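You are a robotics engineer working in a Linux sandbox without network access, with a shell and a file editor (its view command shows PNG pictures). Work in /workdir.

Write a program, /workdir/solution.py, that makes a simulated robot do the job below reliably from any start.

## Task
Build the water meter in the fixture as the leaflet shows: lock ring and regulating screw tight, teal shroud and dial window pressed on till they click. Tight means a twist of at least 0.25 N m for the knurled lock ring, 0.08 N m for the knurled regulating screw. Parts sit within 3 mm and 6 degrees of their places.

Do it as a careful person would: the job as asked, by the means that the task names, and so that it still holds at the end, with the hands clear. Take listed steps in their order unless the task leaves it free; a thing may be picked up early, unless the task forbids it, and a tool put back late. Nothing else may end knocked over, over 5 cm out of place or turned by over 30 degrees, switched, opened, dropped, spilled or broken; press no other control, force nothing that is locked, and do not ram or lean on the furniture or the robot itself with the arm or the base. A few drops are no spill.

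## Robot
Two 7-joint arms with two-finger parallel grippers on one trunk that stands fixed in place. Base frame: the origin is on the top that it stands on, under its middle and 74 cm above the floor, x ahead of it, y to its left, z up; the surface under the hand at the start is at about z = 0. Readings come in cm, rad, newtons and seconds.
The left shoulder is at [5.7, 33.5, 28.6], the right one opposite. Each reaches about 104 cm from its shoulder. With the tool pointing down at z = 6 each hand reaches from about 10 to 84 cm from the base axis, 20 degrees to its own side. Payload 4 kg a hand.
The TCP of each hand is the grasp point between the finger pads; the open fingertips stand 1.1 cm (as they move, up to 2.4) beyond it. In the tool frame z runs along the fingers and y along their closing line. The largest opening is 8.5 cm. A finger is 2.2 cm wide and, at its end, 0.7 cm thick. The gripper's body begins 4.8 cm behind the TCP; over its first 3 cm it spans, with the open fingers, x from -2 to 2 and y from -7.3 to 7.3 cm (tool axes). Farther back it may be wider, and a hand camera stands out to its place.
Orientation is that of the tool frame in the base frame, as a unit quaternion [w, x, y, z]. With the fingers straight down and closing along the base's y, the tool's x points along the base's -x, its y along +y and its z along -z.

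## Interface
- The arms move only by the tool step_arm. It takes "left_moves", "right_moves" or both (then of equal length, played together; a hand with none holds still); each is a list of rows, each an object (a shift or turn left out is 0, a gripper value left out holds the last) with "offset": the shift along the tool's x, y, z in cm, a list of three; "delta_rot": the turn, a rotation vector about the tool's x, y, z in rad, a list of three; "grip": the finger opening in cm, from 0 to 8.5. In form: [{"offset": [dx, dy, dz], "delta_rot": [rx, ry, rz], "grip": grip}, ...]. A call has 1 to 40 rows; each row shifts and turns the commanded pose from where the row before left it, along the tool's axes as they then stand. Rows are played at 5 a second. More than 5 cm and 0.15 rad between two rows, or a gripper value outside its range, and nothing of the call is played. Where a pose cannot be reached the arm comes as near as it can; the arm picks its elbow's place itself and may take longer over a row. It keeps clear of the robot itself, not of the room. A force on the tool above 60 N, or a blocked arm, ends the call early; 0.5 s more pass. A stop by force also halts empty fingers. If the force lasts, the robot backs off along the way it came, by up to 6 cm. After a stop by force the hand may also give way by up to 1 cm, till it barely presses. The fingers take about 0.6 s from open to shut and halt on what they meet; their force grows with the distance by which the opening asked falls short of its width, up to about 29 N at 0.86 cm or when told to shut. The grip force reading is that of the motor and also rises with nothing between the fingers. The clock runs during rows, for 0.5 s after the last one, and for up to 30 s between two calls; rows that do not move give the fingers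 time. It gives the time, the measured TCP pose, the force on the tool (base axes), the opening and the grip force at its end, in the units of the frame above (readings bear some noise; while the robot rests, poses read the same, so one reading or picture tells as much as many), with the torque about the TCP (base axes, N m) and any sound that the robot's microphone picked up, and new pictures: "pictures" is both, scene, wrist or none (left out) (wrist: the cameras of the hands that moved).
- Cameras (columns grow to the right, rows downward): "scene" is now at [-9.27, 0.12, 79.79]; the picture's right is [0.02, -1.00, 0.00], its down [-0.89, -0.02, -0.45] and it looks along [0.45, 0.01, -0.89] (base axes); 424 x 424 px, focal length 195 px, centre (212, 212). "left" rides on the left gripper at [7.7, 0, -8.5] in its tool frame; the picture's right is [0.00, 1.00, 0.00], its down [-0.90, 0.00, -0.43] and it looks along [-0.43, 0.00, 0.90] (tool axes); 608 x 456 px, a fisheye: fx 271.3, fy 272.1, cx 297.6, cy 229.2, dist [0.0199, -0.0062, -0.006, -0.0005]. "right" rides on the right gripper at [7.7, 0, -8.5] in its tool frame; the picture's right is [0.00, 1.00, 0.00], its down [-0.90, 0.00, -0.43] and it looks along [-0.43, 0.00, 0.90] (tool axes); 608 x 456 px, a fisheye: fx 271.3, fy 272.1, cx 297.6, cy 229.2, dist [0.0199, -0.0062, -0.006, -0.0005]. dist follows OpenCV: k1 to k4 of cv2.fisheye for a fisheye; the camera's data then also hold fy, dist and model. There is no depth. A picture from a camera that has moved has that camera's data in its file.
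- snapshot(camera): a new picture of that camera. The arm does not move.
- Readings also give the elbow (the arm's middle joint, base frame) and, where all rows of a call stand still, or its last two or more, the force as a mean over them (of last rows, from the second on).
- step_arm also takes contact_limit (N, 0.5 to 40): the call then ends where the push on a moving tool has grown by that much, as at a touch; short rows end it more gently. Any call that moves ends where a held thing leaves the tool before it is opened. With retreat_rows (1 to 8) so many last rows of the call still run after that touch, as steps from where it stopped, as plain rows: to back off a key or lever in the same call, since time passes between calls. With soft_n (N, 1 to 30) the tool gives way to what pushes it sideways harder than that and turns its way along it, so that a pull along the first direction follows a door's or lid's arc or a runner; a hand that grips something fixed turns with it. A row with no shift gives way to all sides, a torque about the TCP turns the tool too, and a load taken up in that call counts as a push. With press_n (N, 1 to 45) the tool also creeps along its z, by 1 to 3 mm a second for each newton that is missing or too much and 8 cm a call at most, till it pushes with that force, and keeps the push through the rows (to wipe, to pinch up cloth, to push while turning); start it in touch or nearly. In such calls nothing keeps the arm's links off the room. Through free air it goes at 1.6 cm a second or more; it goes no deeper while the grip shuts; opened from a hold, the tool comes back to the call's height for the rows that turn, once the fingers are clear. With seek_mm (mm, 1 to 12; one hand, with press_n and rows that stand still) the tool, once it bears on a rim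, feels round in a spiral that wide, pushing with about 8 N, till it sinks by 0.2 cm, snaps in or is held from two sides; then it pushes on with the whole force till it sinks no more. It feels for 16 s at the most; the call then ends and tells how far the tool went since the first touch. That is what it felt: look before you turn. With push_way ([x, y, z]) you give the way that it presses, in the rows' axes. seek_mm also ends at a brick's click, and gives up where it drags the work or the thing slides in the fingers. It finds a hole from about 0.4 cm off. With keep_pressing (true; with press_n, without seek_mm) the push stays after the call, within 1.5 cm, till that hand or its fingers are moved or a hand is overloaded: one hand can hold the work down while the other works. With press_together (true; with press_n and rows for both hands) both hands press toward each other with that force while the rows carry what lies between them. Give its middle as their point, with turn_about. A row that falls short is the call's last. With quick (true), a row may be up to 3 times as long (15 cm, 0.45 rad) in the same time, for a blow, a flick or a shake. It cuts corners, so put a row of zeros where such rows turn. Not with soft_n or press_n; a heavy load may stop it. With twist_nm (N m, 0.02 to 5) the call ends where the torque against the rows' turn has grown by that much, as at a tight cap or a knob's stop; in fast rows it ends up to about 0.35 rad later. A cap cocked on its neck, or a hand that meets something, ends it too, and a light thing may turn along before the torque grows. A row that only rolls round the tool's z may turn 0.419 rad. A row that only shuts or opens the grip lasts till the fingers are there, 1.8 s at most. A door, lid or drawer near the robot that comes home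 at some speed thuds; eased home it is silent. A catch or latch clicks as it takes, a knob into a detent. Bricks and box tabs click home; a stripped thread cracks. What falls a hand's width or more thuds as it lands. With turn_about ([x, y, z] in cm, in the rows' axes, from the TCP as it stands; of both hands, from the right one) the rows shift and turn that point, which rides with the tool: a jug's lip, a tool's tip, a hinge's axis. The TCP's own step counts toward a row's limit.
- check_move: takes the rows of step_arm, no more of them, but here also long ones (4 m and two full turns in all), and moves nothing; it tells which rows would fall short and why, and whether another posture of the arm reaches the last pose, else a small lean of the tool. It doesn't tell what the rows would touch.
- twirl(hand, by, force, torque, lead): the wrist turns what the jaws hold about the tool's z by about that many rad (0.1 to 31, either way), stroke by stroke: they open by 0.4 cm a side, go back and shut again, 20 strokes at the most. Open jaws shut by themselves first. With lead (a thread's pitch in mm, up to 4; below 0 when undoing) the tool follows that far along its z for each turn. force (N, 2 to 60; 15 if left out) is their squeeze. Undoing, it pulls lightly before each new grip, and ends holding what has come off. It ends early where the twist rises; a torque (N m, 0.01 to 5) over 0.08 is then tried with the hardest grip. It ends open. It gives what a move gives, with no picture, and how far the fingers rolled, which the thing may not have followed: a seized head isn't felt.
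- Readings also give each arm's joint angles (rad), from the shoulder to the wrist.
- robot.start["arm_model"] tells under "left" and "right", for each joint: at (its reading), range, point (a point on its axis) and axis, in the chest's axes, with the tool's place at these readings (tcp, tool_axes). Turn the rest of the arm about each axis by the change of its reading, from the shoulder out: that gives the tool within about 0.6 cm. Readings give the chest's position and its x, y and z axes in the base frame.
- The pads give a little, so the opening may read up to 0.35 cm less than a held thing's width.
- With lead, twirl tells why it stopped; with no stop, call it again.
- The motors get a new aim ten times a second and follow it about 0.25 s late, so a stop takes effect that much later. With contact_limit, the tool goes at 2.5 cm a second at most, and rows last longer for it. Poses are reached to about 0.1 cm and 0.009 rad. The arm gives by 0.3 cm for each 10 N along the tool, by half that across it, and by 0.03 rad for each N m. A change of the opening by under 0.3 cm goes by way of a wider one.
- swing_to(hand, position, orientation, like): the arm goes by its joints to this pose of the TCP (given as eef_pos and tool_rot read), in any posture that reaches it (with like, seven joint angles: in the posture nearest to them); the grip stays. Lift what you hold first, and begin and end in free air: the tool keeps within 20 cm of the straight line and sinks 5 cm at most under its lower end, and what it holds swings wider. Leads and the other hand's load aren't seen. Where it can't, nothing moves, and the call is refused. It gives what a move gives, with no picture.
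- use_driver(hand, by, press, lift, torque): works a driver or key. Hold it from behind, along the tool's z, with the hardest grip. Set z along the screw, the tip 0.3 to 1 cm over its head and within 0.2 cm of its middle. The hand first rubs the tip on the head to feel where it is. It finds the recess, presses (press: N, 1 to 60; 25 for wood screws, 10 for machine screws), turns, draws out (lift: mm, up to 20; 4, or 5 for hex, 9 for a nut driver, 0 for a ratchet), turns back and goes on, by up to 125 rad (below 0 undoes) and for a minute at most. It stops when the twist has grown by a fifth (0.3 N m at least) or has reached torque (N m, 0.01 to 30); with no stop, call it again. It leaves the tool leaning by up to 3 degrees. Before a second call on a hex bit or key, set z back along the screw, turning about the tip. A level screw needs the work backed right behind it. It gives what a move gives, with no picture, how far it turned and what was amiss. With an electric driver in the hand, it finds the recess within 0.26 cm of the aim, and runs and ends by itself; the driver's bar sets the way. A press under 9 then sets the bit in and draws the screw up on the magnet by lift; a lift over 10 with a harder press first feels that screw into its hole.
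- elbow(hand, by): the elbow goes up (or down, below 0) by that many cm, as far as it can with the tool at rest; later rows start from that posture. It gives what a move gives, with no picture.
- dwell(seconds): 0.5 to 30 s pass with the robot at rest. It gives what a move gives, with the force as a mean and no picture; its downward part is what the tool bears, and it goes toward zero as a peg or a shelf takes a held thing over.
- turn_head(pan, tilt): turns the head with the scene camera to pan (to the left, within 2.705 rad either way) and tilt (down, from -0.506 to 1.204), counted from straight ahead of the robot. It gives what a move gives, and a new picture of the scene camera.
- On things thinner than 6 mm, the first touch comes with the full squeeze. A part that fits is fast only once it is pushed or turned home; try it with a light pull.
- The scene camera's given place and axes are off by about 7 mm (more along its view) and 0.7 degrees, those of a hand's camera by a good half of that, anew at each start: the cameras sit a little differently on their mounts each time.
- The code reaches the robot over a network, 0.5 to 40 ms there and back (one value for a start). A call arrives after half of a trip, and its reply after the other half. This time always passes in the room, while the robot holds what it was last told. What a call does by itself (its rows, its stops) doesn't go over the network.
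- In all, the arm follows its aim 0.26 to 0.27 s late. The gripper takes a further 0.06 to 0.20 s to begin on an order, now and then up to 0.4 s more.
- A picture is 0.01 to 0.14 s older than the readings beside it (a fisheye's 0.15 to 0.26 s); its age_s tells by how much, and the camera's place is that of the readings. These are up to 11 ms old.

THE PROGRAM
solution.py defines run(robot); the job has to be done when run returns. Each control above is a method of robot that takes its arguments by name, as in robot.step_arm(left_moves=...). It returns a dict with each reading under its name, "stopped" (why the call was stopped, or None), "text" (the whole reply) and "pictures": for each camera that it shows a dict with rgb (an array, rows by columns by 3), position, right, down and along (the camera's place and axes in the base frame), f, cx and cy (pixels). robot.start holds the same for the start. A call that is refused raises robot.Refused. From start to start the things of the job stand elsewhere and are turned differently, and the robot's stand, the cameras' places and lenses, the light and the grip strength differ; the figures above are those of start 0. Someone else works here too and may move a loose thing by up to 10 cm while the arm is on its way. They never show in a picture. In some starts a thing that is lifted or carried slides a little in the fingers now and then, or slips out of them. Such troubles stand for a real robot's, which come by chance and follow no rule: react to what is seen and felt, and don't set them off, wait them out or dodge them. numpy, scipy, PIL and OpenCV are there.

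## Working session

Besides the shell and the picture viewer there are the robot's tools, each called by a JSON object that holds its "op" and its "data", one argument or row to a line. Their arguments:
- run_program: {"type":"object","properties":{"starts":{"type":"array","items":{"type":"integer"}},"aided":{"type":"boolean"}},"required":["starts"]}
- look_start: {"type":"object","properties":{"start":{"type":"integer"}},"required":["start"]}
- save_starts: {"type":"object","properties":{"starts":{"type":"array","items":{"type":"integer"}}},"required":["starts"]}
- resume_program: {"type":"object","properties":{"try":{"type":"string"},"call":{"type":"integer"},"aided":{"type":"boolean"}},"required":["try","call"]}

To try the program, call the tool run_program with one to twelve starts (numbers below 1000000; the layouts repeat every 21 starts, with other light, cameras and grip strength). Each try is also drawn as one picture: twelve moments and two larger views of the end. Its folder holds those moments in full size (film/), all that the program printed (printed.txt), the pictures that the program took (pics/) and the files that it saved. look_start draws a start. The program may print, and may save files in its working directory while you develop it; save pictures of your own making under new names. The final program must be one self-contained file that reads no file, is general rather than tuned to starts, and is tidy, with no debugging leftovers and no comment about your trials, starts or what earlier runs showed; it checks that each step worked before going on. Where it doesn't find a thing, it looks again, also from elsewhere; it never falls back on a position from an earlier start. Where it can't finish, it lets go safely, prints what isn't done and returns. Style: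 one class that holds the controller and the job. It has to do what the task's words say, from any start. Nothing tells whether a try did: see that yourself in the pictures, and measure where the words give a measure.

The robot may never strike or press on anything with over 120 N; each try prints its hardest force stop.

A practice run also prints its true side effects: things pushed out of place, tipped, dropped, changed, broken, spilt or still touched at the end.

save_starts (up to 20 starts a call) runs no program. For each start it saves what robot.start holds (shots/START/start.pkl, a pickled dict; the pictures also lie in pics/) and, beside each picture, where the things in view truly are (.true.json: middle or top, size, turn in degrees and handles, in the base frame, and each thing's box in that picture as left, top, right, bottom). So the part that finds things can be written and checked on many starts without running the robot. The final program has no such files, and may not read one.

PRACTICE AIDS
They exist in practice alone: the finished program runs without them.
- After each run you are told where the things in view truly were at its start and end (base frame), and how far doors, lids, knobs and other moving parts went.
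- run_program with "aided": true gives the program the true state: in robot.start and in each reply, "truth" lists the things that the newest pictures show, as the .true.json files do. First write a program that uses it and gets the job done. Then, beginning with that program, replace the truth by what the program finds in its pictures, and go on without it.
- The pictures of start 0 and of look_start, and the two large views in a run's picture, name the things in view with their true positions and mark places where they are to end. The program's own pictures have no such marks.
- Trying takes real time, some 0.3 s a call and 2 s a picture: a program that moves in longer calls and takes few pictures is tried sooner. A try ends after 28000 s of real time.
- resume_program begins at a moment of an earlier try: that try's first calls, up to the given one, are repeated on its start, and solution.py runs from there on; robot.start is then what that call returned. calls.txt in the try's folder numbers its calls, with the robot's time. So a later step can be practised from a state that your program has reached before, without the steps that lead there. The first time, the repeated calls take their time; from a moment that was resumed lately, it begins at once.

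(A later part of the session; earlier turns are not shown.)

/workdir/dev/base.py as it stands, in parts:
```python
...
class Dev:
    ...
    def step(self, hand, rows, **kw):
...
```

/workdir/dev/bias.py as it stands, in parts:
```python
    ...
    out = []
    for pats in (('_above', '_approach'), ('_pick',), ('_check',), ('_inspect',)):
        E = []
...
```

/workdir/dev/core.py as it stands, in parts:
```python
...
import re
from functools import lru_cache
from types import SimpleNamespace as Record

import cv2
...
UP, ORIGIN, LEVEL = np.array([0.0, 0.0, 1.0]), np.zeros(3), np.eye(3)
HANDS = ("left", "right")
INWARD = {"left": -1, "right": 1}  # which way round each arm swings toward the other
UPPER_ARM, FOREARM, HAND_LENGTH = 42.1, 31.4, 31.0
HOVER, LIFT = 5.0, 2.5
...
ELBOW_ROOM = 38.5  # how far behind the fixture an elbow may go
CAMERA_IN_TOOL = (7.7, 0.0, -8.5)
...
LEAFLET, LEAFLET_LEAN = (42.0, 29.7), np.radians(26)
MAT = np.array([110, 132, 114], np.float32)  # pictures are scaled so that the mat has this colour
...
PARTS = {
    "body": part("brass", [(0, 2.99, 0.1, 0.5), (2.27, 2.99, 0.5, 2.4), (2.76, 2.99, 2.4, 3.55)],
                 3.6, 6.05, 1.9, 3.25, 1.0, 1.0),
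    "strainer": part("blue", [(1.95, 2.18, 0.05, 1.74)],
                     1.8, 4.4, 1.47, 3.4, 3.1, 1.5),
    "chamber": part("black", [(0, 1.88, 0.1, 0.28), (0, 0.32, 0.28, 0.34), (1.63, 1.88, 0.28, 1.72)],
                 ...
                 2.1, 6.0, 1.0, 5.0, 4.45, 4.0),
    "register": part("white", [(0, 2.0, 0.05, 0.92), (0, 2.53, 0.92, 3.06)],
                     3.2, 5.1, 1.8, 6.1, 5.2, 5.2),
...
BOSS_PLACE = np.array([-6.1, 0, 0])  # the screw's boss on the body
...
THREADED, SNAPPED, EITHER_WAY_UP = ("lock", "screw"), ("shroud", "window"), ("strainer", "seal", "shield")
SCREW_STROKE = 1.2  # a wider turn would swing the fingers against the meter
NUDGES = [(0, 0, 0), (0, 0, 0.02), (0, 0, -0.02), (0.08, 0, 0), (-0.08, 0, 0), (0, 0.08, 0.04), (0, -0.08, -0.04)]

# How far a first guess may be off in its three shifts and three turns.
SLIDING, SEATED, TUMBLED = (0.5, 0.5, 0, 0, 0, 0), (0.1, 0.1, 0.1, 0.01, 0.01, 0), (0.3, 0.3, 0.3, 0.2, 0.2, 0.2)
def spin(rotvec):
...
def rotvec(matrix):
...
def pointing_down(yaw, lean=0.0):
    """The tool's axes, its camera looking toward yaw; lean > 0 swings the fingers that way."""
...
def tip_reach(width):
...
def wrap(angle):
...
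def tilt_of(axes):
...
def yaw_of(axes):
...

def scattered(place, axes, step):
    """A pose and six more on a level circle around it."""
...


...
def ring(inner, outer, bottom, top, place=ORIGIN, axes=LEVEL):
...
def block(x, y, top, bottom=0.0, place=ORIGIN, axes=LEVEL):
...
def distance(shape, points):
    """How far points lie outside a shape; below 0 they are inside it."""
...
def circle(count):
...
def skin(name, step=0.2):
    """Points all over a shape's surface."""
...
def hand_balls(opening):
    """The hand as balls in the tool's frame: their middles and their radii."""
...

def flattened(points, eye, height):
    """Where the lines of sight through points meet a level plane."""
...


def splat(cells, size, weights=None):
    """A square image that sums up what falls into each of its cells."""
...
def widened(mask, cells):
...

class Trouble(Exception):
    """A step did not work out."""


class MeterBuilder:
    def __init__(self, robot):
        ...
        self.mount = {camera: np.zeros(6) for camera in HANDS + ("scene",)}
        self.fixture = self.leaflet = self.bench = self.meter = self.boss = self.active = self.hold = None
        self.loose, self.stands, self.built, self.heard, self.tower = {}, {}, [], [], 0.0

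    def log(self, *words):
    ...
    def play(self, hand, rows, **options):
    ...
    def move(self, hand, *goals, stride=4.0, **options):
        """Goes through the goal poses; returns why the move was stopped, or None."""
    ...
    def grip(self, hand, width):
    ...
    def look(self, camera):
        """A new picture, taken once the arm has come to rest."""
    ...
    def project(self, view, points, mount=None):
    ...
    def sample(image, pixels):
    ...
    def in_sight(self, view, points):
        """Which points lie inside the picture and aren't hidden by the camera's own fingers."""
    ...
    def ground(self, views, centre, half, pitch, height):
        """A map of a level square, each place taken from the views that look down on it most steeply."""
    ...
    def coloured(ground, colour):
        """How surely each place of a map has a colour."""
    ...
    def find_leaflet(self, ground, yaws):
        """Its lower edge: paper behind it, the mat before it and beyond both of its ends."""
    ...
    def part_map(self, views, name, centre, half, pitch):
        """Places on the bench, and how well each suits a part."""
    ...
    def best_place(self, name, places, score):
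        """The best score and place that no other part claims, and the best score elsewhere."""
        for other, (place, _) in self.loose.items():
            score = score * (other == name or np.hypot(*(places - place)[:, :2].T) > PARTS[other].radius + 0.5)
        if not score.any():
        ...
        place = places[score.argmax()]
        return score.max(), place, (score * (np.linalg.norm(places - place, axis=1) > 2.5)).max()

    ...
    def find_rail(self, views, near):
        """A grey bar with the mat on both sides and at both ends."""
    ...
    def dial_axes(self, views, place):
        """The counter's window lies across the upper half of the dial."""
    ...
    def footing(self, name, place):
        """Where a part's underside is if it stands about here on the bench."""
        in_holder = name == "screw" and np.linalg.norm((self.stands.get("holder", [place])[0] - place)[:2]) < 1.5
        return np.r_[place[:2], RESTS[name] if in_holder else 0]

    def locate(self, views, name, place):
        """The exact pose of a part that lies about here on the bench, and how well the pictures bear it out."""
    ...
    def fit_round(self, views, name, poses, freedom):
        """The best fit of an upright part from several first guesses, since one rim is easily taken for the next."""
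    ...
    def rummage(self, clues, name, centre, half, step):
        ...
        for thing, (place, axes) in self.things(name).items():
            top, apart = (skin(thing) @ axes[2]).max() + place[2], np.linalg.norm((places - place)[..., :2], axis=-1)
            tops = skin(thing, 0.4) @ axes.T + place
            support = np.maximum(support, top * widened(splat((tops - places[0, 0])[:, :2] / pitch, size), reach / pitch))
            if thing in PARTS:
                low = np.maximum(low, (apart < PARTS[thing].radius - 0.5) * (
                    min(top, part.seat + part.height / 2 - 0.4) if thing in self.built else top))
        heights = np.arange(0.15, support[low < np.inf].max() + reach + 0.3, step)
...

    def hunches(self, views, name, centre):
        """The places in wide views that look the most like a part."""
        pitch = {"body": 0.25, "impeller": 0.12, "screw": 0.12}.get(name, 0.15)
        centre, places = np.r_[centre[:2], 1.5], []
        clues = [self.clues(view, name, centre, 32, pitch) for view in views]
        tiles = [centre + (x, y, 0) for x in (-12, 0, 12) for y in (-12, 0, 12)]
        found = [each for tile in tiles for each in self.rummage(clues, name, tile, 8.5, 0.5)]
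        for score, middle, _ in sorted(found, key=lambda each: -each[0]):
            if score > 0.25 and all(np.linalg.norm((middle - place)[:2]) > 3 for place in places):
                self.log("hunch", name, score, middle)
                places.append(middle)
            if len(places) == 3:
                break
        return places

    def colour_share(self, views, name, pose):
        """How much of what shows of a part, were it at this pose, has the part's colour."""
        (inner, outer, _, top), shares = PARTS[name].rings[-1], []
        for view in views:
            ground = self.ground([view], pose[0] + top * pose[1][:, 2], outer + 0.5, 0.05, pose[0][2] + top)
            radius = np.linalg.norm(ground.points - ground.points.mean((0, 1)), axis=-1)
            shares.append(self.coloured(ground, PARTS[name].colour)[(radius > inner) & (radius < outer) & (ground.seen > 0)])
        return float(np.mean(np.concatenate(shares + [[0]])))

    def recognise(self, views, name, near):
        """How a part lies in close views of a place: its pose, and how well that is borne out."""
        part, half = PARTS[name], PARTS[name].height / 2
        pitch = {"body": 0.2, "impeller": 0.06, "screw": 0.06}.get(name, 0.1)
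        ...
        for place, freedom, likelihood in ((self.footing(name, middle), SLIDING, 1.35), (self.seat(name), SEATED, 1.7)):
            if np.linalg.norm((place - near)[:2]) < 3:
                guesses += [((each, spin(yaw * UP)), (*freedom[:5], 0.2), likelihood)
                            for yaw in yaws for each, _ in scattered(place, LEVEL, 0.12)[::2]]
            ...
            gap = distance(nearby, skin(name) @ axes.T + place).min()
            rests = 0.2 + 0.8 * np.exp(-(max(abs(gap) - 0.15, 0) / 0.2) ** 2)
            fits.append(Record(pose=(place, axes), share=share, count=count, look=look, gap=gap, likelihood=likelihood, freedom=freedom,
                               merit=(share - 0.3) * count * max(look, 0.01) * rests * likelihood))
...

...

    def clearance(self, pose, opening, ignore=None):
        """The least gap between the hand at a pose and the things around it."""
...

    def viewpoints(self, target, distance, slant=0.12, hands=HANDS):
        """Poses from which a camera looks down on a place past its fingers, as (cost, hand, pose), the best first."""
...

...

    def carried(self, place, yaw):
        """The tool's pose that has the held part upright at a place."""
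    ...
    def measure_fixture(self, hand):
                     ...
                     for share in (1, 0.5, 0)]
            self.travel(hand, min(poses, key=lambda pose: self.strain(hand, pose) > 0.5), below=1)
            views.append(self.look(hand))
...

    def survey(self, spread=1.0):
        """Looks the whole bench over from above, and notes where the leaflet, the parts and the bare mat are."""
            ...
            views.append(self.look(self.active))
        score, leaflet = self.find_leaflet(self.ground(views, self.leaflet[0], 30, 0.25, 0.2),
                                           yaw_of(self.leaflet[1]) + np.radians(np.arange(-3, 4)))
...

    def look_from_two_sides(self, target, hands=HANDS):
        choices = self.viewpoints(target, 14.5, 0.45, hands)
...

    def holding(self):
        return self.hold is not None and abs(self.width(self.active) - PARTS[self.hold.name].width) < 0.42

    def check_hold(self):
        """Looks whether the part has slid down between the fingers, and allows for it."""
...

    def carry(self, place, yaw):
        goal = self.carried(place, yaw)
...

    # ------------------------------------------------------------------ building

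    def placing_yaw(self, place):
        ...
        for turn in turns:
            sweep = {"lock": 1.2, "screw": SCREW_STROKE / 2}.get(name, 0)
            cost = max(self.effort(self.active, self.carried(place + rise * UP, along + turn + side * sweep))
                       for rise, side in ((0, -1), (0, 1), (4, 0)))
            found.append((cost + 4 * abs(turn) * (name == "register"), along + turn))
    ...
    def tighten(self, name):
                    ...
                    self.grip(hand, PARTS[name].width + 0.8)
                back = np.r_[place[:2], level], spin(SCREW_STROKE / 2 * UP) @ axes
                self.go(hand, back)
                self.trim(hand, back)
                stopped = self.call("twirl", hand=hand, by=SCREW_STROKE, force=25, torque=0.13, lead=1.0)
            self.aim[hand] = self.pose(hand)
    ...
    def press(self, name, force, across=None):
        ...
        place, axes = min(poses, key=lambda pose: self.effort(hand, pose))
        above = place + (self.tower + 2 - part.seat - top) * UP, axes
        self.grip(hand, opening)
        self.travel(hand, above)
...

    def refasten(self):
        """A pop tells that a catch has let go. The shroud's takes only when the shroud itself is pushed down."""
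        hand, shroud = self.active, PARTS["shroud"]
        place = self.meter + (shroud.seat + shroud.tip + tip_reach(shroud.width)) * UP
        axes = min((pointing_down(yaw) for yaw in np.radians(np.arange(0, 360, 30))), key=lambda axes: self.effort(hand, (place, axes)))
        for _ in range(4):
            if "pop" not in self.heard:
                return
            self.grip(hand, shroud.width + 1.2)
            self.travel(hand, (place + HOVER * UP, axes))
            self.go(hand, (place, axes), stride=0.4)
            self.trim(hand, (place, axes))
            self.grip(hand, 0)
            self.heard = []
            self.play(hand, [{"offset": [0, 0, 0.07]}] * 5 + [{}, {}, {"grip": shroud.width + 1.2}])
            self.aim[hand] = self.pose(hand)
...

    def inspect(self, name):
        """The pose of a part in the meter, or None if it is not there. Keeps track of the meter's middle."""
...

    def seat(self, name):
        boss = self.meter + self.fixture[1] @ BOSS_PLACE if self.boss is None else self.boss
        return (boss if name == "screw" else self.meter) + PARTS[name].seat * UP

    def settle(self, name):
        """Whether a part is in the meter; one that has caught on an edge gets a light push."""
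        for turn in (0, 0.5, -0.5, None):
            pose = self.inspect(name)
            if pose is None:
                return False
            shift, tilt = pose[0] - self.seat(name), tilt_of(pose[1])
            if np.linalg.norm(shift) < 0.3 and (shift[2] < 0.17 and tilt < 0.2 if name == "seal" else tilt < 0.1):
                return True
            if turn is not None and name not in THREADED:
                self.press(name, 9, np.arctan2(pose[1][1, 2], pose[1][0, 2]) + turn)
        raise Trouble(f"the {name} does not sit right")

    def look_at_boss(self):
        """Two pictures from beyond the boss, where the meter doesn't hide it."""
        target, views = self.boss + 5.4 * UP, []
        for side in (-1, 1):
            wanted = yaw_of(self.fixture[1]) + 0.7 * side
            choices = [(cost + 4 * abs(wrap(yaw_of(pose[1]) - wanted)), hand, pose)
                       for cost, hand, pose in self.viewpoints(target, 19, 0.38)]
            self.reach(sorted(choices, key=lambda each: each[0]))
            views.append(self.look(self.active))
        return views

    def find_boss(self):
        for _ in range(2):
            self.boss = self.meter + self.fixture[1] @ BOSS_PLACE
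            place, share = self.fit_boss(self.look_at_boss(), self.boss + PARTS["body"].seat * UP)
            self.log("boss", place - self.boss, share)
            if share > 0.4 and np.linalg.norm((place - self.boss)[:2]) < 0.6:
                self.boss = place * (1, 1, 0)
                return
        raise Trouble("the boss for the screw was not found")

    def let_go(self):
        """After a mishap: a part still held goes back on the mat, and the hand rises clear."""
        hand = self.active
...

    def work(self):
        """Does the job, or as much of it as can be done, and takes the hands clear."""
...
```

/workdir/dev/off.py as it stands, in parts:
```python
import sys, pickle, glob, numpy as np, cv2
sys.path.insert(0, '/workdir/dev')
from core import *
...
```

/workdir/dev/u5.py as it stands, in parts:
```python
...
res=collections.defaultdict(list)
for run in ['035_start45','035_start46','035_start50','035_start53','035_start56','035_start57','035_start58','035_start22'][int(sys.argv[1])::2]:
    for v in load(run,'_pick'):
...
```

```bash
cd /workdir; cp dev/core.py dev/core_v4pre.py; cat > /tmp/e2.py <<'EOF'
import sys; sys.path.insert(0, '/workdir/dev')
from ed import Ed
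e = Ed()
e.rep('''NUDGES = [(0, 0, 0), (0, 0, 0.02), (0, 0, -0.02), (0.08, 0, 0), (-0.08, 0, 0), (0, 0.08, 0.04), (0, -0.08, -0.04)]
''', '''# Shifts along and across the fixture, and turns, to try where a part catches.
NUDGES = [(0, 0, 0), (0.07, 0, 0.02), (-0.07, 0, -0.02), (0, 0.08, 0), (0, -0.08, 0), (0.1, 0.1, -0.04), (-0.1, -0.1, 0.04)]
''')
e.rep('''def scattered(place''', '''def backed(pose, by):
    """The tool's pose drawn back along its fingers."""
    return pose[0] - by * pose[1][:, 2], pose[1]


def apart(one, other):
    """The distance between places as seen from above."""
    return np.linalg.norm((one - other)[..., :2], axis=-1)


def scattered(place''')
e.rep('''def flattened(points''', '''def clearance(shape, pose, opening):
    """The least gap between a shape and the hand at a pose, or at each of several places."""
    middles, radii = hand_balls(opening)
    return (distance(shape, pose[0][..., None, :] + middles @ pose[1].T) - radii).min(-1)


def stance(name, place, axes, opening):
    """How best to set down a part that has this pose in the hand, if need be not quite upright or not quite on the mat.

    Gives what that costs, the turn by which the tool then leans and the height of the TCP."""
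    up = axes[:, 2] * (-1 if name in EITHER_WAY_UP and axes[2, 2] > 0 else 1)
    way, whole = np.cross(up, UP), np.arccos(np.clip(-up[2], -1, 1))
    leans = min(whole, 1.2) * np.linspace(1, 0, 12)
    turns = Rotation.from_rotvec(-leans[:, None] * way / (np.linalg.norm(way) + 1e-9)).as_matrix()
    (middles, radii), downs = hand_balls(opening), turns[:, 2].T
    part_depth = (skin(name, 0.4) @ (axes.T @ downs)).max(0) + place @ downs
    hand_depth = (middles @ downs + radii[:, None]).max(0) + 0.05
    costs = 15 * (whole - leans) + 4 * leans + 10 * np.maximum(hand_depth - part_depth, 0)
    best = costs.argmin()
    return costs[best], turns[best], max(part_depth[best], hand_depth[best])


def flattened(points''')
e.rep('''        self.fixture = self.leaflet = self.bench = self.meter = self.boss = self.active = self.hold = None
        self.loose, self.stands, self.built, self.heard, self.tower = {}, {}, [], [], 0.0
''', '''        self.fixture = self.leaflet = self.bench = self.meter = self.boss = self.active = self.hold = self.step = None
        self.loose, self.stands, self.built, self.heard = {}, {}, [], []
''')
e.rep('''        in_holder = name == "screw" and np.linalg.norm((self.stands.get("holder", [place])[0] - place)[:2]) < 1.5
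''', '''        in_holder = name == "screw" and apart(self.stands.get("holder", [place])[0], place) < 1.5
''')
e.rep('''np.hypot(*(places - place)[:, :2].T) > PARTS[other].radius + 0.5)''', '''apart(places, place) > PARTS[other].radius + 0.5)''')
e.rep('''(np.linalg.norm(places - place, axis=1) > 2.5)''', '''(apart(places, place) > 2.5)''')
e.rep('''            top, apart = (skin(thing) @ axes[2]).max() + place[2], np.linalg.norm((places - place)[..., :2], axis=-1)
            tops = skin(thing, 0.4) @ axes.T + place
            support = np.maximum(support, top * widened(splat((tops - places[0, 0])[:, :2] / pitch, size), reach / pitch))
            if thing in PARTS:
                low = np.maximum(low, (apart < PARTS[thing].radius - 0.5) * (
''', '''            surface = skin(thing, 0.4) @ axes.T + place
            top = surface[:, 2].max()
            support = np.maximum(support, top * widened(splat((surface - places[0, 0])[:, :2] / pitch, size), reach / pitch))
            if thing in PARTS:
                low = np.maximum(low, (apart(places, place) < PARTS[thing].radius - 0.5) * (
''')
e.method('hunches', '''
    def hunches(self, views, name, centre):
        """The places in wide views that look the most like a part: first like one that stands upright."""
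        score, place, _ = self.best_place(name, *self.part_map(views, name, centre, 22, 0.125))
        places = [place + PARTS[name].height / 2 * UP] if score > 0.3 else []
        self.log("upright hunch", name, score, place)
        yield from places
        pitch, centre = {"body": 0.25, "impeller": 0.12, "screw": 0.12}.get(name, 0.15), np.r_[centre[:2], 1.5]
        clues = [self.clues(view, name, centre, 32, pitch) for view in views]
        tiles = [centre + (x, y, 0) for x in (-12, 0, 12) for y in (-12, 0, 12)]
        found = [each for tile in tiles for each in self.rummage(clues, name, tile, 8.5, 0.5)]
        for score, middle, _ in sorted(found, key=lambda each: -each[0]):
            if score > 0.25 and len(places) < 4 and all(apart(middle, place) > 2.5 for place in places):
                self.log("hunch", name, score, middle)
                places.append(middle)
                yield middle
''')
e.method('colour_share', '''
    def colour_share(self, views, name, pose):
        """How much of what would show of a part at this pose has the part's colour."""
        points, others, shares = skin(name) @ pose[1].T + pose[0], self.surroundings(name, "mat"), [[0]]
        for view in views:
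            ways = self.eye(view)[0] - points
            sights = points[:, None] + np.arange(0.1, 2.8, 0.25)[:, None] ** 2 * (ways / np.linalg.norm(ways[0]))[:, None]
            seen = self.in_sight(view, points) & (distance(others, sights).min(1) > 0)
            rgb = self.sample(view.rgb, self.project(view, points)[None]) * MAT / view.mat
            shares.append(self.coloured(Record(rgb=rgb), PARTS[name].colour)[0, seen])
        return float(np.concatenate(shares).mean())
''')
e.rep('''            if np.linalg.norm((place - near)[:2]) < 3:
''', '''            if apart(place, near) < 3:
''')
e.rep('''            rests = 0.2 + 0.8 * np.exp(-(max(abs(gap) - 0.15, 0) / 0.2) ** 2)
''', '''            seated = np.linalg.norm(place - self.seat(name)) < 0.2
            rests = 1 if seated else 0.2 + 0.8 * np.exp(-(max(abs(gap) - 0.15, 0) / 0.2) ** 2)
''')
e.method('clearance', '''
    def obstacles(self, *ignore):
        """The things on the bench, with the robot's trunk, the leaflet and the wall behind it."""
        shape = self.surroundings(*ignore) + [ring(0, 6.5, 0, 80, np.array([-2, 0, 0]))]
        shape += [ring(0, 6.5, -30, 4.5, self.shoulder(hand)) for hand in HANDS]
        if self.leaflet is not None:
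            leaning, (place, axes) = self.leaflet[1] @ spin([-LEAFLET_LEAN, 0, 0]), self.fixture
            shape += [block(LEAFLET[0] / 2 + 1, 10, LEAFLET[1] + 1, -10, self.leaflet[0] + 9 * leaning[:, 1], leaning),
                      block(200, 10, 200, 0, place + (ELBOW_ROOM + 14) * axes[:, 1], axes)]
        return shape

    def summit(self, place, span):
        """The height of the highest thing known within a distance of a place."""
        points = np.vstack([ORIGIN] + [skin(name, 0.4) @ axes.T + at for name, (at, axes) in self.things().items()])
        return points[apart(points, place) < span, 2].max(initial=0)
''')
e.method('route', '''
    def route(self, hand, goal):
        """Waypoints to a pose that pass over all things; a load is carried no higher than that needs.

        The hand turns the way that its last joint allows, and rounds its shoulder and the leaflet."""
        start, joints = self.aim[hand], self.now[hand + "_joint angles"]
        yaw, bearings = wrap(yaw_of(goal[1]) - yaw_of(start[1])), [self.bearing(hand, pose) for pose in (start, goal)]
        roll = wrap(np.pi + INWARD[hand] * (yaw_of(goal[1]) - bearings[1]))
        needed = INWARD[hand] * (roll - joints[6]) + bearings[1] - bearings[0]
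        yaw += 2 * np.pi * np.round((needed - yaw) / (2 * np.pi))
        rest = rotvec(spin(-yaw * UP) @ goal[1] @ start[1].T)
        count = int(np.clip(max(apart(goal[0], start[0]) / 3, np.hypot(yaw, np.linalg.norm(rest)) / 0.4), 0, 35)) + 1
        places = np.linspace(start[0], goal[0], count + 1)
        room = np.min([apart(places, self.shoulder(each)) for each in HANDS], axis=0)
        turned = np.r_[0, np.cumsum(np.clip(np.minimum(room[1:], room[:-1]) - 18, 0.5, 8))]
        turns = [spin(share * yaw * UP) @ spin(share * rest) @ start[1] for share in turned / turned[-1]]
        hold, obstacles = self.hold if hand == self.active else None, self.obstacles()
        load = skin(hold.name, 0.4) @ hold.axes.T + hold.place if hold else 5 * circle(8) * (0.3, 1, 0) + 2.4 * UP
        unseen = len(self.loose) + len(self.built) + bool(hold) < len(PARTS)
        for index, (place, axes) in enumerate(zip(places, turns)):
            away = (place - HAND_LENGTH * axes[:, 2] - self.shoulder(hand)) * (1, 1, 0)
            hanging, between, least = load @ axes.T, 0 < index < count, 0 if hold else place[2]
            for _ in range(13):
                floor = self.summit(place, apart(hanging, ORIGIN).max() + 3.5) + 1.3 + 3.6 * unseen
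                place[2] = max(least, max(floor, LIFT if hold else HOVER) - hanging[:, 2].min())
                joints = self.posture(hand, (place, axes))
                if not between or np.linalg.norm(away) > 45 or joints is not None and joints[1] > 0.22:
                    break
                place += away / np.linalg.norm(away)
            while between and place[2] < 36 and clearance(obstacles, (place, axes), 8.5) < 0.7:
                place[2] += 1
        ends = np.vstack([start[0], places, goal[0]])
        places[:, 2] = (ends[:, 2] - apart(places[:, None], ends)).max(1) if hold else places[:, 2]
        way = [start, *zip(places, turns), goal]
        return [pose for before, pose in zip(way, way[1:])
                if pose is goal or np.abs(pose[0] - before[0]).max() + np.abs(pose[1] - before[1]).max() > 0.01]
''')
e.method('travel', '''
    def travel(self, hand, goal):
        self.go(hand, *self.route(hand, goal), stride=4.4)
''')
e.between('    def viewpoints(', '    def carried(', '''    def viewpoints(self, target, span, slant=0.12, hands=HANDS):
        """The choice of poses from which a camera looks down on a place past its fingers."""
        choices, obstacles = [], self.obstacles()
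        for hand in hands:
            for yaw in np.radians(np.arange(0, 360, 20)):
                for lean in np.radians((0, -12, 12, -24, 24, 36)):
                    axes, sight = pointing_down(yaw, lean), pointing_down(yaw, lean + slant)[:, 2]
                    pose = target - span * sight - axes @ CAMERA_IN_TOOL, axes
                    cost = self.effort(hand, pose)
                    if cost < np.inf and clearance(obstacles, pose, 8.5) > 1.5:
                        gap = distance(obstacles, target - np.arange(3, 11)[:, None] * sight).min()
                        choices.append(Record(cost=cost + 3 * max(1.5 - gap, 0), hand=hand, pose=pose))
        return choices

    def upright_grasps(self, name):
        """The tool's poses for taking a part that stands upright, each with what it costs."""
        part, (place, axes) = PARTS[name], self.loose[name]
        for turn in np.radians(np.arange(0, 360, 15)):
            for lean in np.radians((0, -8, 8, -15, 15, -21, 21, -26, 26, 30)):
                tool = pointing_down(yaw_of(axes) + turn, lean)
                tips = place + (part.tip + 0.6 * abs(np.sin(lean))) * UP
                yield 2 * (lean != 0) + 6 * abs(np.sin(turn)) * (name == "body"), backed((tips, tool), tip_reach(part.width))

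    def seal_grasps(self):
        """The tool leans as the seal does, and its fingertips go as far past it as what lies below allows."""
        seal, (place, axes), below = PARTS["seal"], self.loose["seal"], self.surroundings("seal")
        soles = np.array([(x, side * (seal.radius + y), 0) for x in np.linspace(-1.1, 1.1, 7)
                          for y in (0, 0.5, 1.1) for side in (-1, 1)])
        depths = np.arange(-0.4, 0.01 - seal.tip, 0.025)
        for yaw in np.radians(np.arange(0, 360, 10)):
            for shift in (0, -0.4, 0.4, -0.7, 0.7):
                tool = axes @ pointing_down(yaw)
                free = distance(below, place + (soles + (shift, 0, 0) + depths[:, None, None] * UP) @ tool.T).min(1) > 0.02
                depth = depths[max(np.cumprod(free).sum() - 1, 0)]
                if depth > -0.25:
                    yield abs(shift) - 12 * depth, (place + tool @ (shift, 0, depth - tip_reach(seal.width)), tool)

    def grasps(self, name):
        """The choice of ways to take a part that stands as it should."""
        choices, width = [], PARTS[name].width
        obstacles = self.obstacles(name, "mat", *["rail", "fixture"] * (name == "seal"))
        for extra, pose in self.seal_grasps() if name == "seal" else self.upright_grasps(name):
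            poses = [pose, backed(pose, HOVER)]
            if name == "body" and pose[1][2, 2] < -0.999:
                poses.append((self.fixture[0] + 6 * UP, self.fixture[1] @ self.loose[name][1].T @ pose[1]))
            costs = {hand: max(self.effort(hand, each) for each in poses) for hand in HANDS}
            gap = clearance(obstacles, pose, width + 1.2) if min(costs.values()) < np.inf else 0
            choices += [Record(cost=cost + extra + 10 * max(0.6 - gap, 0), hand=hand, pose=pose, width=width)
                        for hand, cost in costs.items() if gap > 0.05 and cost < np.inf]
        return choices

    def pinches(self, name, tool):
        """For one attitude of the tool, where its fingers would close squarely on a part: (cost, TCP, width)."""
        place, axes = self.loose[name]
        points = (skin(name) @ axes.T + place) @ tool
        heights = {round(height, 1) for _, _, bottom, top in PARTS[name].rings for height in np.linspace(bottom, top, 3)}
        for height in heights:
            for shift, depth in ((x, z) for x in (-0.8, -0.4, 0, 0.4, 0.8) for z in (0.3, 0.5, 0.8, 1.3)):
                tips = (place + height * axes[:, 2]) @ tool + (shift, 0, depth)
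                inside = np.minimum(1.1 - np.abs(points[:, 0] - tips[0]), tips[2] - points[:, 2])
                sure, maybe = points[inside > 0.2, 1], points[inside > -0.15, 1]
                if len(sure) and np.ptp(maybe) < np.ptp(sure) + 0.08 < 7.4 and tips[2] - points[:, 2].min() < 6:
                    tips[1], width = (sure.min() + sure.max()) / 2, np.ptp(sure)
                    touching = inside[(inside > 0) & (np.abs(points[:, 1] - tips[1]) > width / 2 - 0.03)]
                    yield 6 * max(0.7 - touching.max(), 0), tool @ (tips - tip_reach(width) * UP), width

    def any_grasps(self, name):
        """The choice of ways to take a part however it lies, the better the more nearly upright it can then be set down."""
        (place, axes), choices = self.loose[name], []
        obstacles = [piece for piece in self.obstacles(name) if distance([piece], place) < 36]
        for across in (np.roll(circle(4), 1, 1) if name == "body" else circle(24)) @ axes.T:
            down = across * across[2] - UP
            for lean in np.radians((0, -15, 15, -25, 25, -35, 35, -45, 45)) if abs(across[2]) < 0.72 else ():
                tool = spin(lean * across) @ np.c_[np.cross(across, down), across, down]
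                tool /= np.linalg.norm(tool, axis=0)
                costs = {hand: max(self.effort(hand, backed((place, tool), by)) for by in (1, 1 + HOVER)) for hand in HANDS}
                pinches = [(cost + stance(name, tool.T @ (place - tcp), tool.T @ axes, width + 1)[0], tcp, width)
                           for cost, tcp, width in self.pinches(name, tool)] if min(costs.values()) < np.inf else []
                for extra, tcp, width in sorted(pinches, key=lambda each: each[0]):
                    gap = clearance(obstacles, backed((tcp, tool), np.array([[0], [1], [2.5]])), width + 1).min()
                    if gap > 0.04:
                        choices += [Record(cost=cost + extra + 10 * max(0.2 - gap, 0), hand=hand, pose=(tcp, tool), width=width)
                                    for hand, cost in costs.items() if cost < np.inf]
                    if gap > 0.2:
                        break
        return choices

    def reach(self, choices, short=0.0, extra=lambda choice: 0):
        """Goes to the cheapest choice that an arm can get to, or stops short of it; returns that choice."""
        for _ in range(8):
            if not choices:
                break
            best = min(choices, key=lambda choice: choice.cost + extra(choice))
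            self.take_over(best.hand)
            way = self.route(best.hand, backed(best.pose, short))
            if self.in_reach(best.hand, way + [best.pose]):
                self.go(best.hand, *way)
                return best
            choices = [each for each in choices
                       if each.hand != best.hand or np.linalg.norm(rotvec(each.pose[1] @ best.pose[1].T)) > 0.7]
        raise Trouble("no arm gets there")

''')
e.rep('''self.strain(hand, pose) > 0.5), below=1)''', '''self.strain(hand, pose) > 0.5))''')
e.between('    def survey(', '        score, leaflet = self.find_leaflet(self.ground(views, self.leaflet[0]', '''    def stations(self):
        return [self.fixture[0] + self.fixture[1] @ (u, v, 0) for u, v in ((0, -8), (-26, -8), (-26, 11), (0, 11), (26, 11), (26, -8))]

    def survey(self):
        """Looks the whole bench over from above, and notes where the leaflet, the parts and the bare mat are."""
        stops, views = [stop for stop in (self.viewpoints(target, 34) for target in self.stations()) if stop], []
        for stop in sorted(stops, key=lambda stop: min(stop, key=lambda choice: choice.cost).hand != self.active):
            self.reach(stop)
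            views.append(self.look(self.active))
''')
e.between('    def look_from_two_sides(', '    def holding(', '''    def look_around(self, target, span, count, slant=0.45, hands=HANDS):
        """Pictures of a place, taken by one hand from different sides."""
        choices, views = self.viewpoints(target, span, slant, hands), []

        def sameness(choice):
            eye = choice.pose[0] + choice.pose[1] @ CAMERA_IN_TOOL
            return sum(max(min(0.62 * span, 12) - np.linalg.norm(eye - self.eye(view)[0]), 0) for view in views)

        for _ in range(count):
            hand = self.reach(choices, extra=sameness).hand
            choices = [choice for choice in choices if choice.hand == hand]
            views.append(self.look(hand))
        return views

    def look_at_boss(self):
        """Two pictures from beyond the boss, where the meter doesn't hide it."""
        choices, views = self.viewpoints(self.seat("screw") + 1.7 * UP, 19, 0.38), []
        for wanted in yaw_of(self.fixture[1]) + np.array([-0.7, 0.7]):
            self.reach(choices, extra=lambda choice: 4 * abs(wrap(yaw_of(choice.pose[1]) - wanted)))
            views.append(self.look(self.active))
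        return views

    def find_boss(self):
        """Measures where the screw goes; False if the boss is not on that end of the body."""
        for _ in range(2):
            self.boss = self.meter + self.fixture[1] @ BOSS_PLACE
            place, share = self.fit_boss(self.look_at_boss(), self.boss + PARTS["body"].seat * UP)
            self.log("boss", place - self.boss, share)
            if share > 0.4 and apart(place, self.boss) < 0.6:
                self.boss = place * (1, 1, 0)
                return True
        return False

    def spot(self, views, name):
        """Looks for a standing part around its place and notes its pose; one that still seems to be there is taken at that."""
        near = self.loose[name][0]
        places, score = self.part_map(views, name, near, 13, 0.125)
        hints = [self.best_place(name, places, score * allowed)[:2] for allowed in (apart(places, near) < 1, True)]
        for place, enough in [(place, 0.3) for best, place in hints if best > 0.2] + [(near, 0.6)]:
            pose, share = self.locate(views, name, place)
            self.log("spot", name, [round(hint[0], 2) for hint in hints], pose[0], share, enough)
            if share > enough:
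                self.loose[name] = pose
                return
        raise Trouble(f"the {name} is not where it was")

    def examine(self, name, near, views=None):
        """Takes a close look for a part at a place, and notes how it lies if it is there."""
        if name == "screw" and apart(near, self.seat(name)) < 1:
            views = self.look_at_boss()
        views = views or self.look_around(near, 26 if name == "body" else 20, 3)
        fit = self.recognise(views, name, near)
        colour = self.colour_share(views, name, fit.pose)
        self.log("examined", name, fit.pose[0], "off seat", fit.pose[0] - self.seat(name), "tilt", np.degrees(tilt_of(fit.pose[1])),
                 "share", fit.share, "look", fit.look, "colour", colour, "gap", fit.gap)
        if not convincing(name, fit, colour):
            self.loose.pop(name, None)
            return False
        self.loose[name] = fit.pose
        if name == "seal" and tilt_of(fit.pose[1]) < 0.5:
            self.loose[name] = self.fit_seal(views, fit.pose, SEATED[:5])[0]
        if name == "register" and self.home(name):
            self.loose[name] = fit.pose[0], self.dial_axes(views, fit.pose[0])
        if name != "screw" and self.home(name):
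            host = [each for each in ("body", "lock", "shroud") if each in self.built + [name]][-1]
            (middle, _), share = self.fit_round(views, host, scattered(self.seat(host), LEVEL, 0.15), SLIDING)
            self.log("host", host, middle - self.fixture[0], share, self.loose[name][0] - self.seat(name), np.degrees(tilt_of(self.loose[name][1])))
            self.meter = middle * (1, 1, 0) if share > 0.5 else self.meter
        return True

    def seek(self, name):
        """Looks for a part around the place where it was last, then all over the bench."""
        for centre in [self.step.last, self.step.source, *self.stations(), self.step.last]:
            try:
                views = self.look_around(centre * (1, 1, 0) + UP, 32, 2, 0.25)
                places = chain(self.hunches(views, name, centre), [centre] * (centre is self.step.last))
                if any(self.examine(name, place) for place in places):
                    return
            except Trouble as trouble:
                print(f"While looking for the {name}: {trouble}.")
        raise Trouble(f"the {name} was not found")

    # ------------------------------------------------------------------ taking and setting down

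    def standing(self, name):
        """Whether a part is on the bench the way it was laid out."""
        place, axes = self.loose[name]
        if name == "seal":
            return tilt_of(axes) < 0.5 and place[2] < 1.3
        return tilt_of(axes) < 0.06 and abs(place[2] - self.footing(name, place)[2]) < 0.2

    def approach(self, name):
        """Hovers over a standing part, following it if it has been moved; returns the pose for the grasp."""
        for _ in range(5):
            place, axes = self.loose[name]
            if name == "seal":
                views = self.look_around(place + 1.5 * UP, 14.5, 2)
            else:
                grasp = self.reach(self.grasps(name), HOVER).pose
                views = [self.look(self.active)]
            self.spot(views, name)
            found, turn = self.loose[name][0], self.loose[name][1] @ axes.T
            if np.linalg.norm(found - place) > 0.8 or np.linalg.norm(rotvec(turn)) > 0.2:
                continue
            if name == "seal":
                self.find_rail(views, found)
                return self.reach(self.grasps(name), HOVER).pose
            if name == "register":
                self.loose[name] = found, self.dial_axes(views, found)
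            return found + turn @ (grasp[0] - place), turn @ grasp[1]
        raise Trouble(f"the {name} did not stay in one place")

    def close_on(self, name, pose, width, spare=1.2):
        """Goes in along the fingers, stopping at any touch, and grips; the soft seal only lightly."""
        hand = self.active
        self.grip(hand, width + (0.8 if name == "seal" else spare))
        for goal, stride, limit in ((backed(pose, 0.5), 0.5, 5), (pose, 0.1, 3)):
            if self.move(hand, goal, stride=stride, contact_limit=limit):
                break
            self.trim(hand, goal)
        if (pose[0] - self.pose(hand)[0]) @ pose[1][:, 2] > 0.25:
            raise Trouble(f"the fingers met something on their way to the {name}")
        self.grip(hand, width - 0.5 if name == "seal" else 0)
        self.log("gripped", name, self.width(hand), width, self.now[hand + "_grasp_force"], self.pose(hand)[0] - pose[0])
        if not -0.45 < self.width(hand) - width < 0.25:
            raise Trouble(f"the fingers did not get the {name}")

    def lift(self, name, place, axes, share=0.0):
        """Notes the gripped part's pose in the hand and raises it clear of what it lies in."""
        hand, tool = self.active, self.pose(self.active)
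        self.hold = Record(name=name, place=tool[1].T @ (place - tool[0]), axes=self.aim[hand][1].T @ axes,
                           width=self.width(hand), share=share, slide=0)
        self.step.source = place
        del self.loose[name]
        rise = max(self.summit(place, PARTS[name].radius) + 0.5 - place[2], 2)
        if self.move(hand, (self.aim[hand][0] + rise * UP, self.aim[hand][1]), stride=0.5, contact_limit=15):
            raise Trouble(f"the {name} did not come up with the hand")

    def pick(self, name):
        """Takes a standing part and measures how it sits between the fingers."""
        grasp = self.approach(name)
        self.close_on(name, grasp, PARTS[name].width)
        place, axes = self.loose[name]
        (found, _), share = self.fit_round([self.look(self.active)], name, scattered(place, axes, 0.15), SLIDING)
        self.log("held", name, share, found - place)
        self.lift(name, found, axes, share)

    def salvage(self, name):
        """Takes a part that has tumbled or caught, and sets it on the mat as nearly upright as one turn of the hand allows."""
        choices = name == "seal" and tilt_of(self.loose[name][1]) < 0.7 and self.grasps(name) or self.any_grasps(name)
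        grasp = self.reach(choices, HOVER)
        self.log("salvage", name, grasp.cost, grasp.hand, grasp.pose[0], grasp.pose[1][:, 2], grasp.width, len(choices))
        self.close_on(name, grasp.pose, grasp.width, 1.0)
        self.lift(name, *self.loose[name])
        self.put_down()
        self.examine(name, self.step.last)

''')
e.method('holding', '''
    def holding(self):
        return self.hold is not None and abs(self.width(self.active) - self.hold.width) < 0.3
''')
e.between('    def carry(', '    # ------------------------------------------------------------------ building', '''    def release(self, spare=0.5):
        """Eases off, opens just enough, draws back and notes where the part should now be."""
        hand = self.active
        if self.hold:
            place, axes = self.held()
            self.step.last = place + PARTS[self.hold.name].height / 2 * axes[:, 2]
        self.hold, eased = None, (self.aim[hand][0] + 0.06 * UP, self.aim[hand][1])
        self.move(hand, eased)
        self.grip(hand, self.width(hand) + spare)
        place, axes = backed(eased, 3.5)
        self.move(hand, (place, axes), (place + 4 * np.hypot(*axes[:2, 2]) * UP, axes), stride=0.7)
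        self.grip(hand, 8.5)

    def bare_places(self, size):
        """Places on the mat with nothing within a distance of them."""
        bench, others = self.bench, self.surroundings("mat")
        disc = cv2.getStructuringElement(cv2.MORPH_ELLIPSE, (2 * int(size / bench.pitch) + 1,) * 2)
        bare = cv2.erode(((bench.mat > 0.3) * bench.seen).astype(np.uint8), disc, borderValue=0)
        places = bench.points[::12, ::12][bare[::12, ::12] > 0]
        u, v, _ = ((places - self.fixture[0]) @ self.fixture[1]).T
        return places[(abs(u) < 30) & (abs(v) < 18) & (distance(others, places) > size + 1)]

    def put_down(self):
        """Sets the held part on a bare piece of the mat, where it can be taken from straight above."""
        hand, hold, obstacles = self.active, self.hold, self.obstacles("mat")
        part, (start, _), choices = PARTS[hold.name], self.held(), []
        _, lean, height = stance(hold.name, hold.place, hold.axes, hold.width + 1)
        for place in self.bare_places((8.5 if hold.name == "body" else part.radius) + 1.5):
            later = min(self.effort(each, (place + 4 * UP, pointing_down(yaw))) for each in HANDS for yaw in (0, 2, 4))
            for turn in np.radians(np.arange(-180, 180, 30)):
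                axes = pointing_down(yaw_of(self.aim[hand][1]) + turn) @ lean
                pose = (place - axes @ hold.place) * (1, 1, 0) + height * UP, axes
                cost = self.effort(hand, pose) + 2 * later + abs(turn) / 4 + apart(place, start) / 15
                choices.append(Record(cost=cost, place=place, pose=pose))
        clear = (each for each in sorted(choices, key=lambda each: each.cost)
                 if each.cost < np.inf and clearance(obstacles, each.pose, 8.5) > 1.0)
        for choice in islice(clear, 0, 40, 5):
            place, axes = choice.pose
            way = self.route(hand, (place + LIFT * UP, axes))
            if not self.in_reach(hand, way + [choice.pose]):
                continue
            self.go(hand, *way, stride=4.4)
            if not self.move(hand, (place + 0.8 * UP, axes), stride=0.5, contact_limit=3):
                self.move(hand, (place - 0.3 * UP, axes), stride=0.1, contact_limit=2)
            self.log("put down", hold.name, choice.place, self.pose(hand)[0] - place, np.degrees(tilt_of(self.held()[1])), axes[:, 2])
            if not self.holding():
                raise Trouble(f"the {hold.name} slipped out of the fingers")
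            if self.pose(hand)[0][2] - place[2] < 1.2:
                self.loose[hold.name] = choice.place, spin(yaw_of(self.held()[1]) * UP)
                return self.release(1.0 if hold.name == "body" else max(2 * part.radius - hold.width, 0) + 1.0)
        raise Trouble(f"there is no room to put the {hold.name} down")

''')
e.method('insert', '''
    def insert(self):
        """Lowers the held part into the meter, a little to one side or another if it catches.

        The window is let go just short of its catch: once fast, it would pry the shroud loose."""
        name, hand = self.hold.name, self.active
        part, middle = PARTS[name], self.seat(name) * (1, 1, 0)
        yaw, entry = self.placing_yaw(middle + part.stop * UP), max(part.entry, part.stop)
        self.travel(hand, self.carried(middle + (max(entry, 4.6) + 1.5) * UP, yaw))
        for u, v, turn in NUDGES:
            self.check_hold()
            lowest = part.stop + 0.08 if name == "window" else part.stop - 0.45 - self.hold.slide
            above, below, clear = (self.carried(middle + self.fixture[1] @ (u, v, height), yaw + turn)
                                   for height in (entry + 0.35, lowest, entry + 1.0))
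            stopped = self.move(hand, above, stride=0.3, contact_limit=4)
            if not stopped:
                self.trim(hand, above)
                stopped = self.move(hand, below, stride=0.1, contact_limit=8 if name in ("body", "shroud") else 3)
            place = self.held()[0]
            self.log("lowered", name, place - middle - part.stop * UP, self.now[hand + "_force"], self.width(hand))
            if not self.holding():
                raise Trouble(f"the {name} slipped out of the fingers")
            if not stopped or place[2] < part.stop + (0.45 if name == "seal" else np.clip(0.6 * (entry - part.stop), 0.2, 0.35)):
                self.loose[name] = self.seat(name), self.fixture[1]
                return
            self.go(hand, clear, stride=0.3)
        raise Trouble(f"the {name} does not go in")

    def clasp(self, name, place):
        """Grips a part that stands in the meter from straight above, with room to turn it."""
        part, choices = PARTS[name], []
        tcp = place + (part.tip + tip_reach(part.width)) * UP
        for yaw in yaw_of(self.fixture[1]) + np.radians(np.arange(0, 360, 180 if name == "screw" else 30)):
            for hand in HANDS:
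                cost = max(self.effort(hand, (tcp, pointing_down(yaw + side * SWEEPS.get(name, 0)))) for side in (-1, 1))
                choices += [Record(cost=cost, hand=hand, pose=(tcp, pointing_down(yaw)))] * int(cost < np.inf)
        self.close_on(name, self.reach(choices, HOVER).pose, part.width)
''')
e.rep('''            sweep = {"lock": 1.2, "screw": SCREW_STROKE / 2}.get(name, 0)
            cost = max(self.effort(self.active, self.carried(place + rise * UP, along + turn + side * sweep))
''', '''            cost = max(self.effort(self.active, self.carried(place + rise * UP, along + turn + side * SWEEPS.get(name, 0)))
''')
e.rep('''SCREW_STROKE = 1.2  # a wider turn would swing the fingers against the meter
''', '''SWEEPS = {"lock": 1.2, "screw": 0.6}  # half a stroke; at the screw a wider one would swing the fingers against the meter
''')
e.rep('spin(SCREW_STROKE / 2 * UP) @ axes', 'spin(SWEEPS[name] * UP) @ axes')
e.rep('by=SCREW_STROKE,', 'by=2 * SWEEPS[name],')
e.rep('''        above = place + (self.tower + 2 - part.seat - top) * UP, axes
''', '''        above = place + (self.summit(self.meter, 4) + 2 - part.seat - top) * UP, axes
''')
e.method('refasten', '''
    def refasten(self):
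        """A pop tells that a catch has let go. The shroud's takes only when the shroud itself is pushed down."""
        for _ in range(4):
            if "pop" not in self.heard:
                return
            self.clasp("shroud", self.seat("shroud"))
            hand, self.heard = self.active, []
            self.play(hand, [{"offset": [0, 0, 0.07]}] * 5 + [{}, {}, {"grip": PARTS["shroud"].width + 1.2}])
            self.aim[hand] = self.pose(hand)
            self.go(hand, backed(self.aim[hand], HOVER), stride=0.7)
            self.log("refastened", self.heard)
            self.press("window", 10)
        raise Trouble("the shroud or the window keeps popping loose")
''')
e.between('    def inspect(', '    def work(', '''    def seat(self, name):
        boss = self.meter + self.fixture[1] @ BOSS_PLACE if self.boss is None else self.boss
        return (boss if name == "screw" else self.meter) + PARTS[name].seat * UP

    def home(self, name):
        """Whether a part lies where it belongs, level and all the way down."""
        shift, tilt = self.loose[name][0] - self.seat(name), tilt_of(self.loose[name][1])
        return np.linalg.norm(shift) < 0.3 and (shift[2] < 0.17 and tilt < 0.2 if name == "seal" else tilt < 0.1)

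    def turned_right(self, name):
        """The body and the dial have to face the way that the leaflet shows."""
        if name == "register":
            self.log("dial", np.degrees(wrap(yaw_of(self.loose[name][1]) - yaw_of(self.fixture[1]))))
            return abs(wrap(yaw_of(self.loose[name][1]) - yaw_of(self.fixture[1]))) < 0.09
        return name != "body" or self.find_boss()

    def fasten(self, name):
        """Tightens a threaded part that the hand holds, or clicks on one that has a catch."""
        if name in THREADED:
            self.tighten(name)
        if name in SNAPPED:
            self.click_on(name)
        self.step.fast = True
        if name in ("window", "screw"):
            self.refasten()

    def advance(self, name):
        """Does what the way a part lies calls for, and looks at the outcome."""
        part, (place, axes), step = PARTS[name], self.loose[name], self.step
        aside, tilt, step.last = apart(place, self.seat(name)), tilt_of(axes), place + part.height / 2 * axes[:, 2]
        entered = aside < 0.5 and tilt < 0.3 and place[2] < part.stop + 1.0
        if step.fast and name in THREADED:
            print(f"Looking at the {name} again.")
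        elif entered and name in THREADED and aside < 0.2 and tilt < 0.1 and place[2] < part.stop + 0.25:
            self.clasp(name, place)
            self.fasten(name)
        elif entered and name in SNAPPED or step.fast and name in SNAPPED:
            self.fasten(name)
        elif entered and name not in ("body", *THREADED) and not self.home(name) and step.pushes:
            self.press(name, 9, np.arctan2(axes[1, 2], axes[0, 2]) + step.pushes.pop())
        elif not self.standing(name) or not self.grasps(name):
            return self.salvage(name)
        else:
            self.pick(name)
            if self.hold.axes[2, 2] > -0.999:
                return self.put_down()
            self.insert()
            if name not in THREADED:
                self.release()
            self.fasten(name)
        step.last = self.seat(name) + part.height / 2 * UP
        top = self.meter + self.summit(self.meter, 4) * UP
        self.examine(name, step.last, None if name == "screw" else self.look_around(top, 14.5, 2, hands=[self.active]))

    def let_go(self):
        """A part still held goes back on the mat, and the hand rises clear."""
        if self.holding():
            try:
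                return self.put_down()
            except Trouble as trouble:
                print(f"While putting down: {trouble}.")
        self.release(0.8)

    def install(self, name):
        """One step of the leaflet, carried on from wherever the part turns up after a mishap."""
        self.heard = []
        self.step = Record(last=self.meter, source=self.meter + UP, fast=False, pushes=[-0.5, 0.5, 0])
        if name == "screw" and not self.find_boss():
            raise Trouble("the boss for the screw was not found")
        for _ in range(16):
            if name not in self.loose:
                self.seek(name)
            try:
                if self.home(name) and (self.step.fast or name not in THREADED + SNAPPED) and self.turned_right(name):
                    del self.loose[name]
                    return self.built.append(name)
                self.advance(name)
            except Trouble as trouble:
                print(f"Trying again: {trouble}.")
                self.let_go()
                self.loose.pop(name, None)
        raise Trouble(f"the {name} could not be put in")

    def build(self):
        self.find_bench()
        for hand in ("right", "left"):
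            self.measure_fixture(hand)
        self.meter = self.fixture[0]
        self.survey()
        for name in PARTS:
            self.install(name)

''')
e.rep('''from functools import lru_cache
''', '''from functools import lru_cache
from itertools import chain, islice
''')
e.rep('''class Trouble(Exception):''', '''def convincing(name, fit, colour):
    return fit.share > 0.45 and (fit.look > 0.85 or colour > 0.3)


class Trouble(Exception):''')
e.save()
EOF
python3 /tmp/e2.py && python3 -c "import sys; sys.path.insert(0,'dev'); import core" && python3 -m pyflakes dev/core.py 2>&1 | head; wc -l dev/core.py
cat > dev/u6.py <<'EOF'
from off import *
import time
rng=np.random.default_rng(0); out={}
def rec(b,views,name,near,t,key):
    t0=time.time(); f=b.recognise(views,name,near); c=np.array(t['centre'])
    out[key]=(t,[dict(vars(x),err=np.linalg.norm(x.pose[0]+PARTS[name].height/2*x.pose[1][:,2]-c),tilt=np.degrees(tilt_of(x.pose[1]))) for x in b.fits],b.colour_share(views,name,f.pose),time.time()-t0)
    if name=='register' and key[0]=='seat': print(key,'dial',np.degrees(yaw_of(b.dial_axes(views,f.pose[0]))),t['yaw'],np.degrees(yaw_of(b.fixture[1])))
    if name=='seal' and key[0]=='seat': p,s=b.fit_seal(views,f.pose,SEATED[:5]); print(key,f.pose[0]-b.seat(name),np.degrees(tilt_of(f.pose[1])),'->',p[0]-b.seat(name),np.degrees(tilt_of(p[1])),s)
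runs=['035_start45','035_start46','035_start50','035_start53','035_start56','035_start57'][int(sys.argv[1])::2]
if sys.argv[2]=='fall':
  for k,(run,name,b,vs,t) in enumerate(cases()):
    if k%2!=int(sys.argv[1]): continue
    near=np.array(t['centre'])+rng.normal(0,.5,3); near[2]=max(near[2],1)
    rec(b,vs[1:],name,near,t,('fall',run,name))
if sys.argv[2]=='seat':
  for run in runs:
    for name in PARTS:
        vs=load(run,name+'_inspect') or load(run,name+'_look_at_boss')
        vs=vs[-2:]; b=builder(vs[-1]); b.loose.pop(name,None)
        rec(b,vs,name,b.seat(name)+PARTS[name].height/2*UP,vs[-1].truth[name],('seat',run[-2:],name))
if sys.argv[2]=='neg':
  names=list(PARTS)
  for run in runs:
    for prev,name in zip(names,names[1:]):
        vs=load(run,prev+'_inspect')[-2:] if name!='screw' else load(run,'screw_look_at_boss')[:2]
        b=builder(vs[-1]); b.loose.pop(name,None); b.built=names[:names.index(name)]
        rec(b,vs,name,b.seat(name)+PARTS[name].height/2*UP,vs[-1].truth[name],('neg',run[-2:],name))
pickle.dump(out,open(f'/tmp/u6_{sys.argv[2]}{sys.argv[1]}.pkl','wb'))
EOF
cd dev; export OMP_NUM_THREADS=1; (for k in seat neg fall; do python3 u6.py 0 $k; done > /tmp/o0.txt 2>&1 &) ; (for k in seat neg fall; do python3 u6.py 1 $k; done > /tmp/o1.txt 2>&1 &); sleep 240; cat /tmp/o0.txt /tmp/o1.txt
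```

```text
python3.13: No module named pyflakes
1716 dev/core.py
('seat', '45', 'seal') [-0.044  0.017  0.093] 0.4912916205612783 -> [-0.052 -0.043  0.089] 6.990319230379621 0.9166666666666666
('seat', '45', 'register') dial -87.99999999999999 -89.0 -90.06623821089867
('seat', '50', 'seal') [-0.009 -0.036 -0.154] 0.4088093581948822 -> [-0.107 -0.028  0.025] 5.409910761242936 0.8055555555555556
('seat', '50', 'register') dial -87.99999999999999 -90.0 -90.02203218677617
('seat', '56', 'seal') [-0.023 -0.07  -0.104] 0.579209854025053 -> [-0.126 -0.066  0.114] 5.396414844997195 0.8055555555555556
('seat', '56', 'register') dial -4.0000000000000195 -5.0 -0.20151509354293737
('seat', '46', 'seal') [-0.023 -0.018  0.074] 0.24259305613698184 -> [ 0.109 -0.086 -0.099] 0.29777559804696674 0.8333333333333334
('seat', '46', 'register') dial -96.00000000000001 -97.0 -89.73974100316259
('seat', '53', 'seal') [ 0.024 -0.026 -0.156] 0.021826466079222156 -> [-0.013  0.005  0.088] 6.735934348255145 0.9444444444444444
('seat', '53', 'register') dial -91.99999999999999 -91.0 -90.11638207267121
('seat', '57', 'seal') [ 0.031 -0.     0.208] 0.11479809639032251 -> [-0.177 -0.024 -0.016] 4.470013802809959 0.8888888888888888
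('seat', '57', 'register') dial -87.99999999999999 -90.0 -89.66055723701818
```

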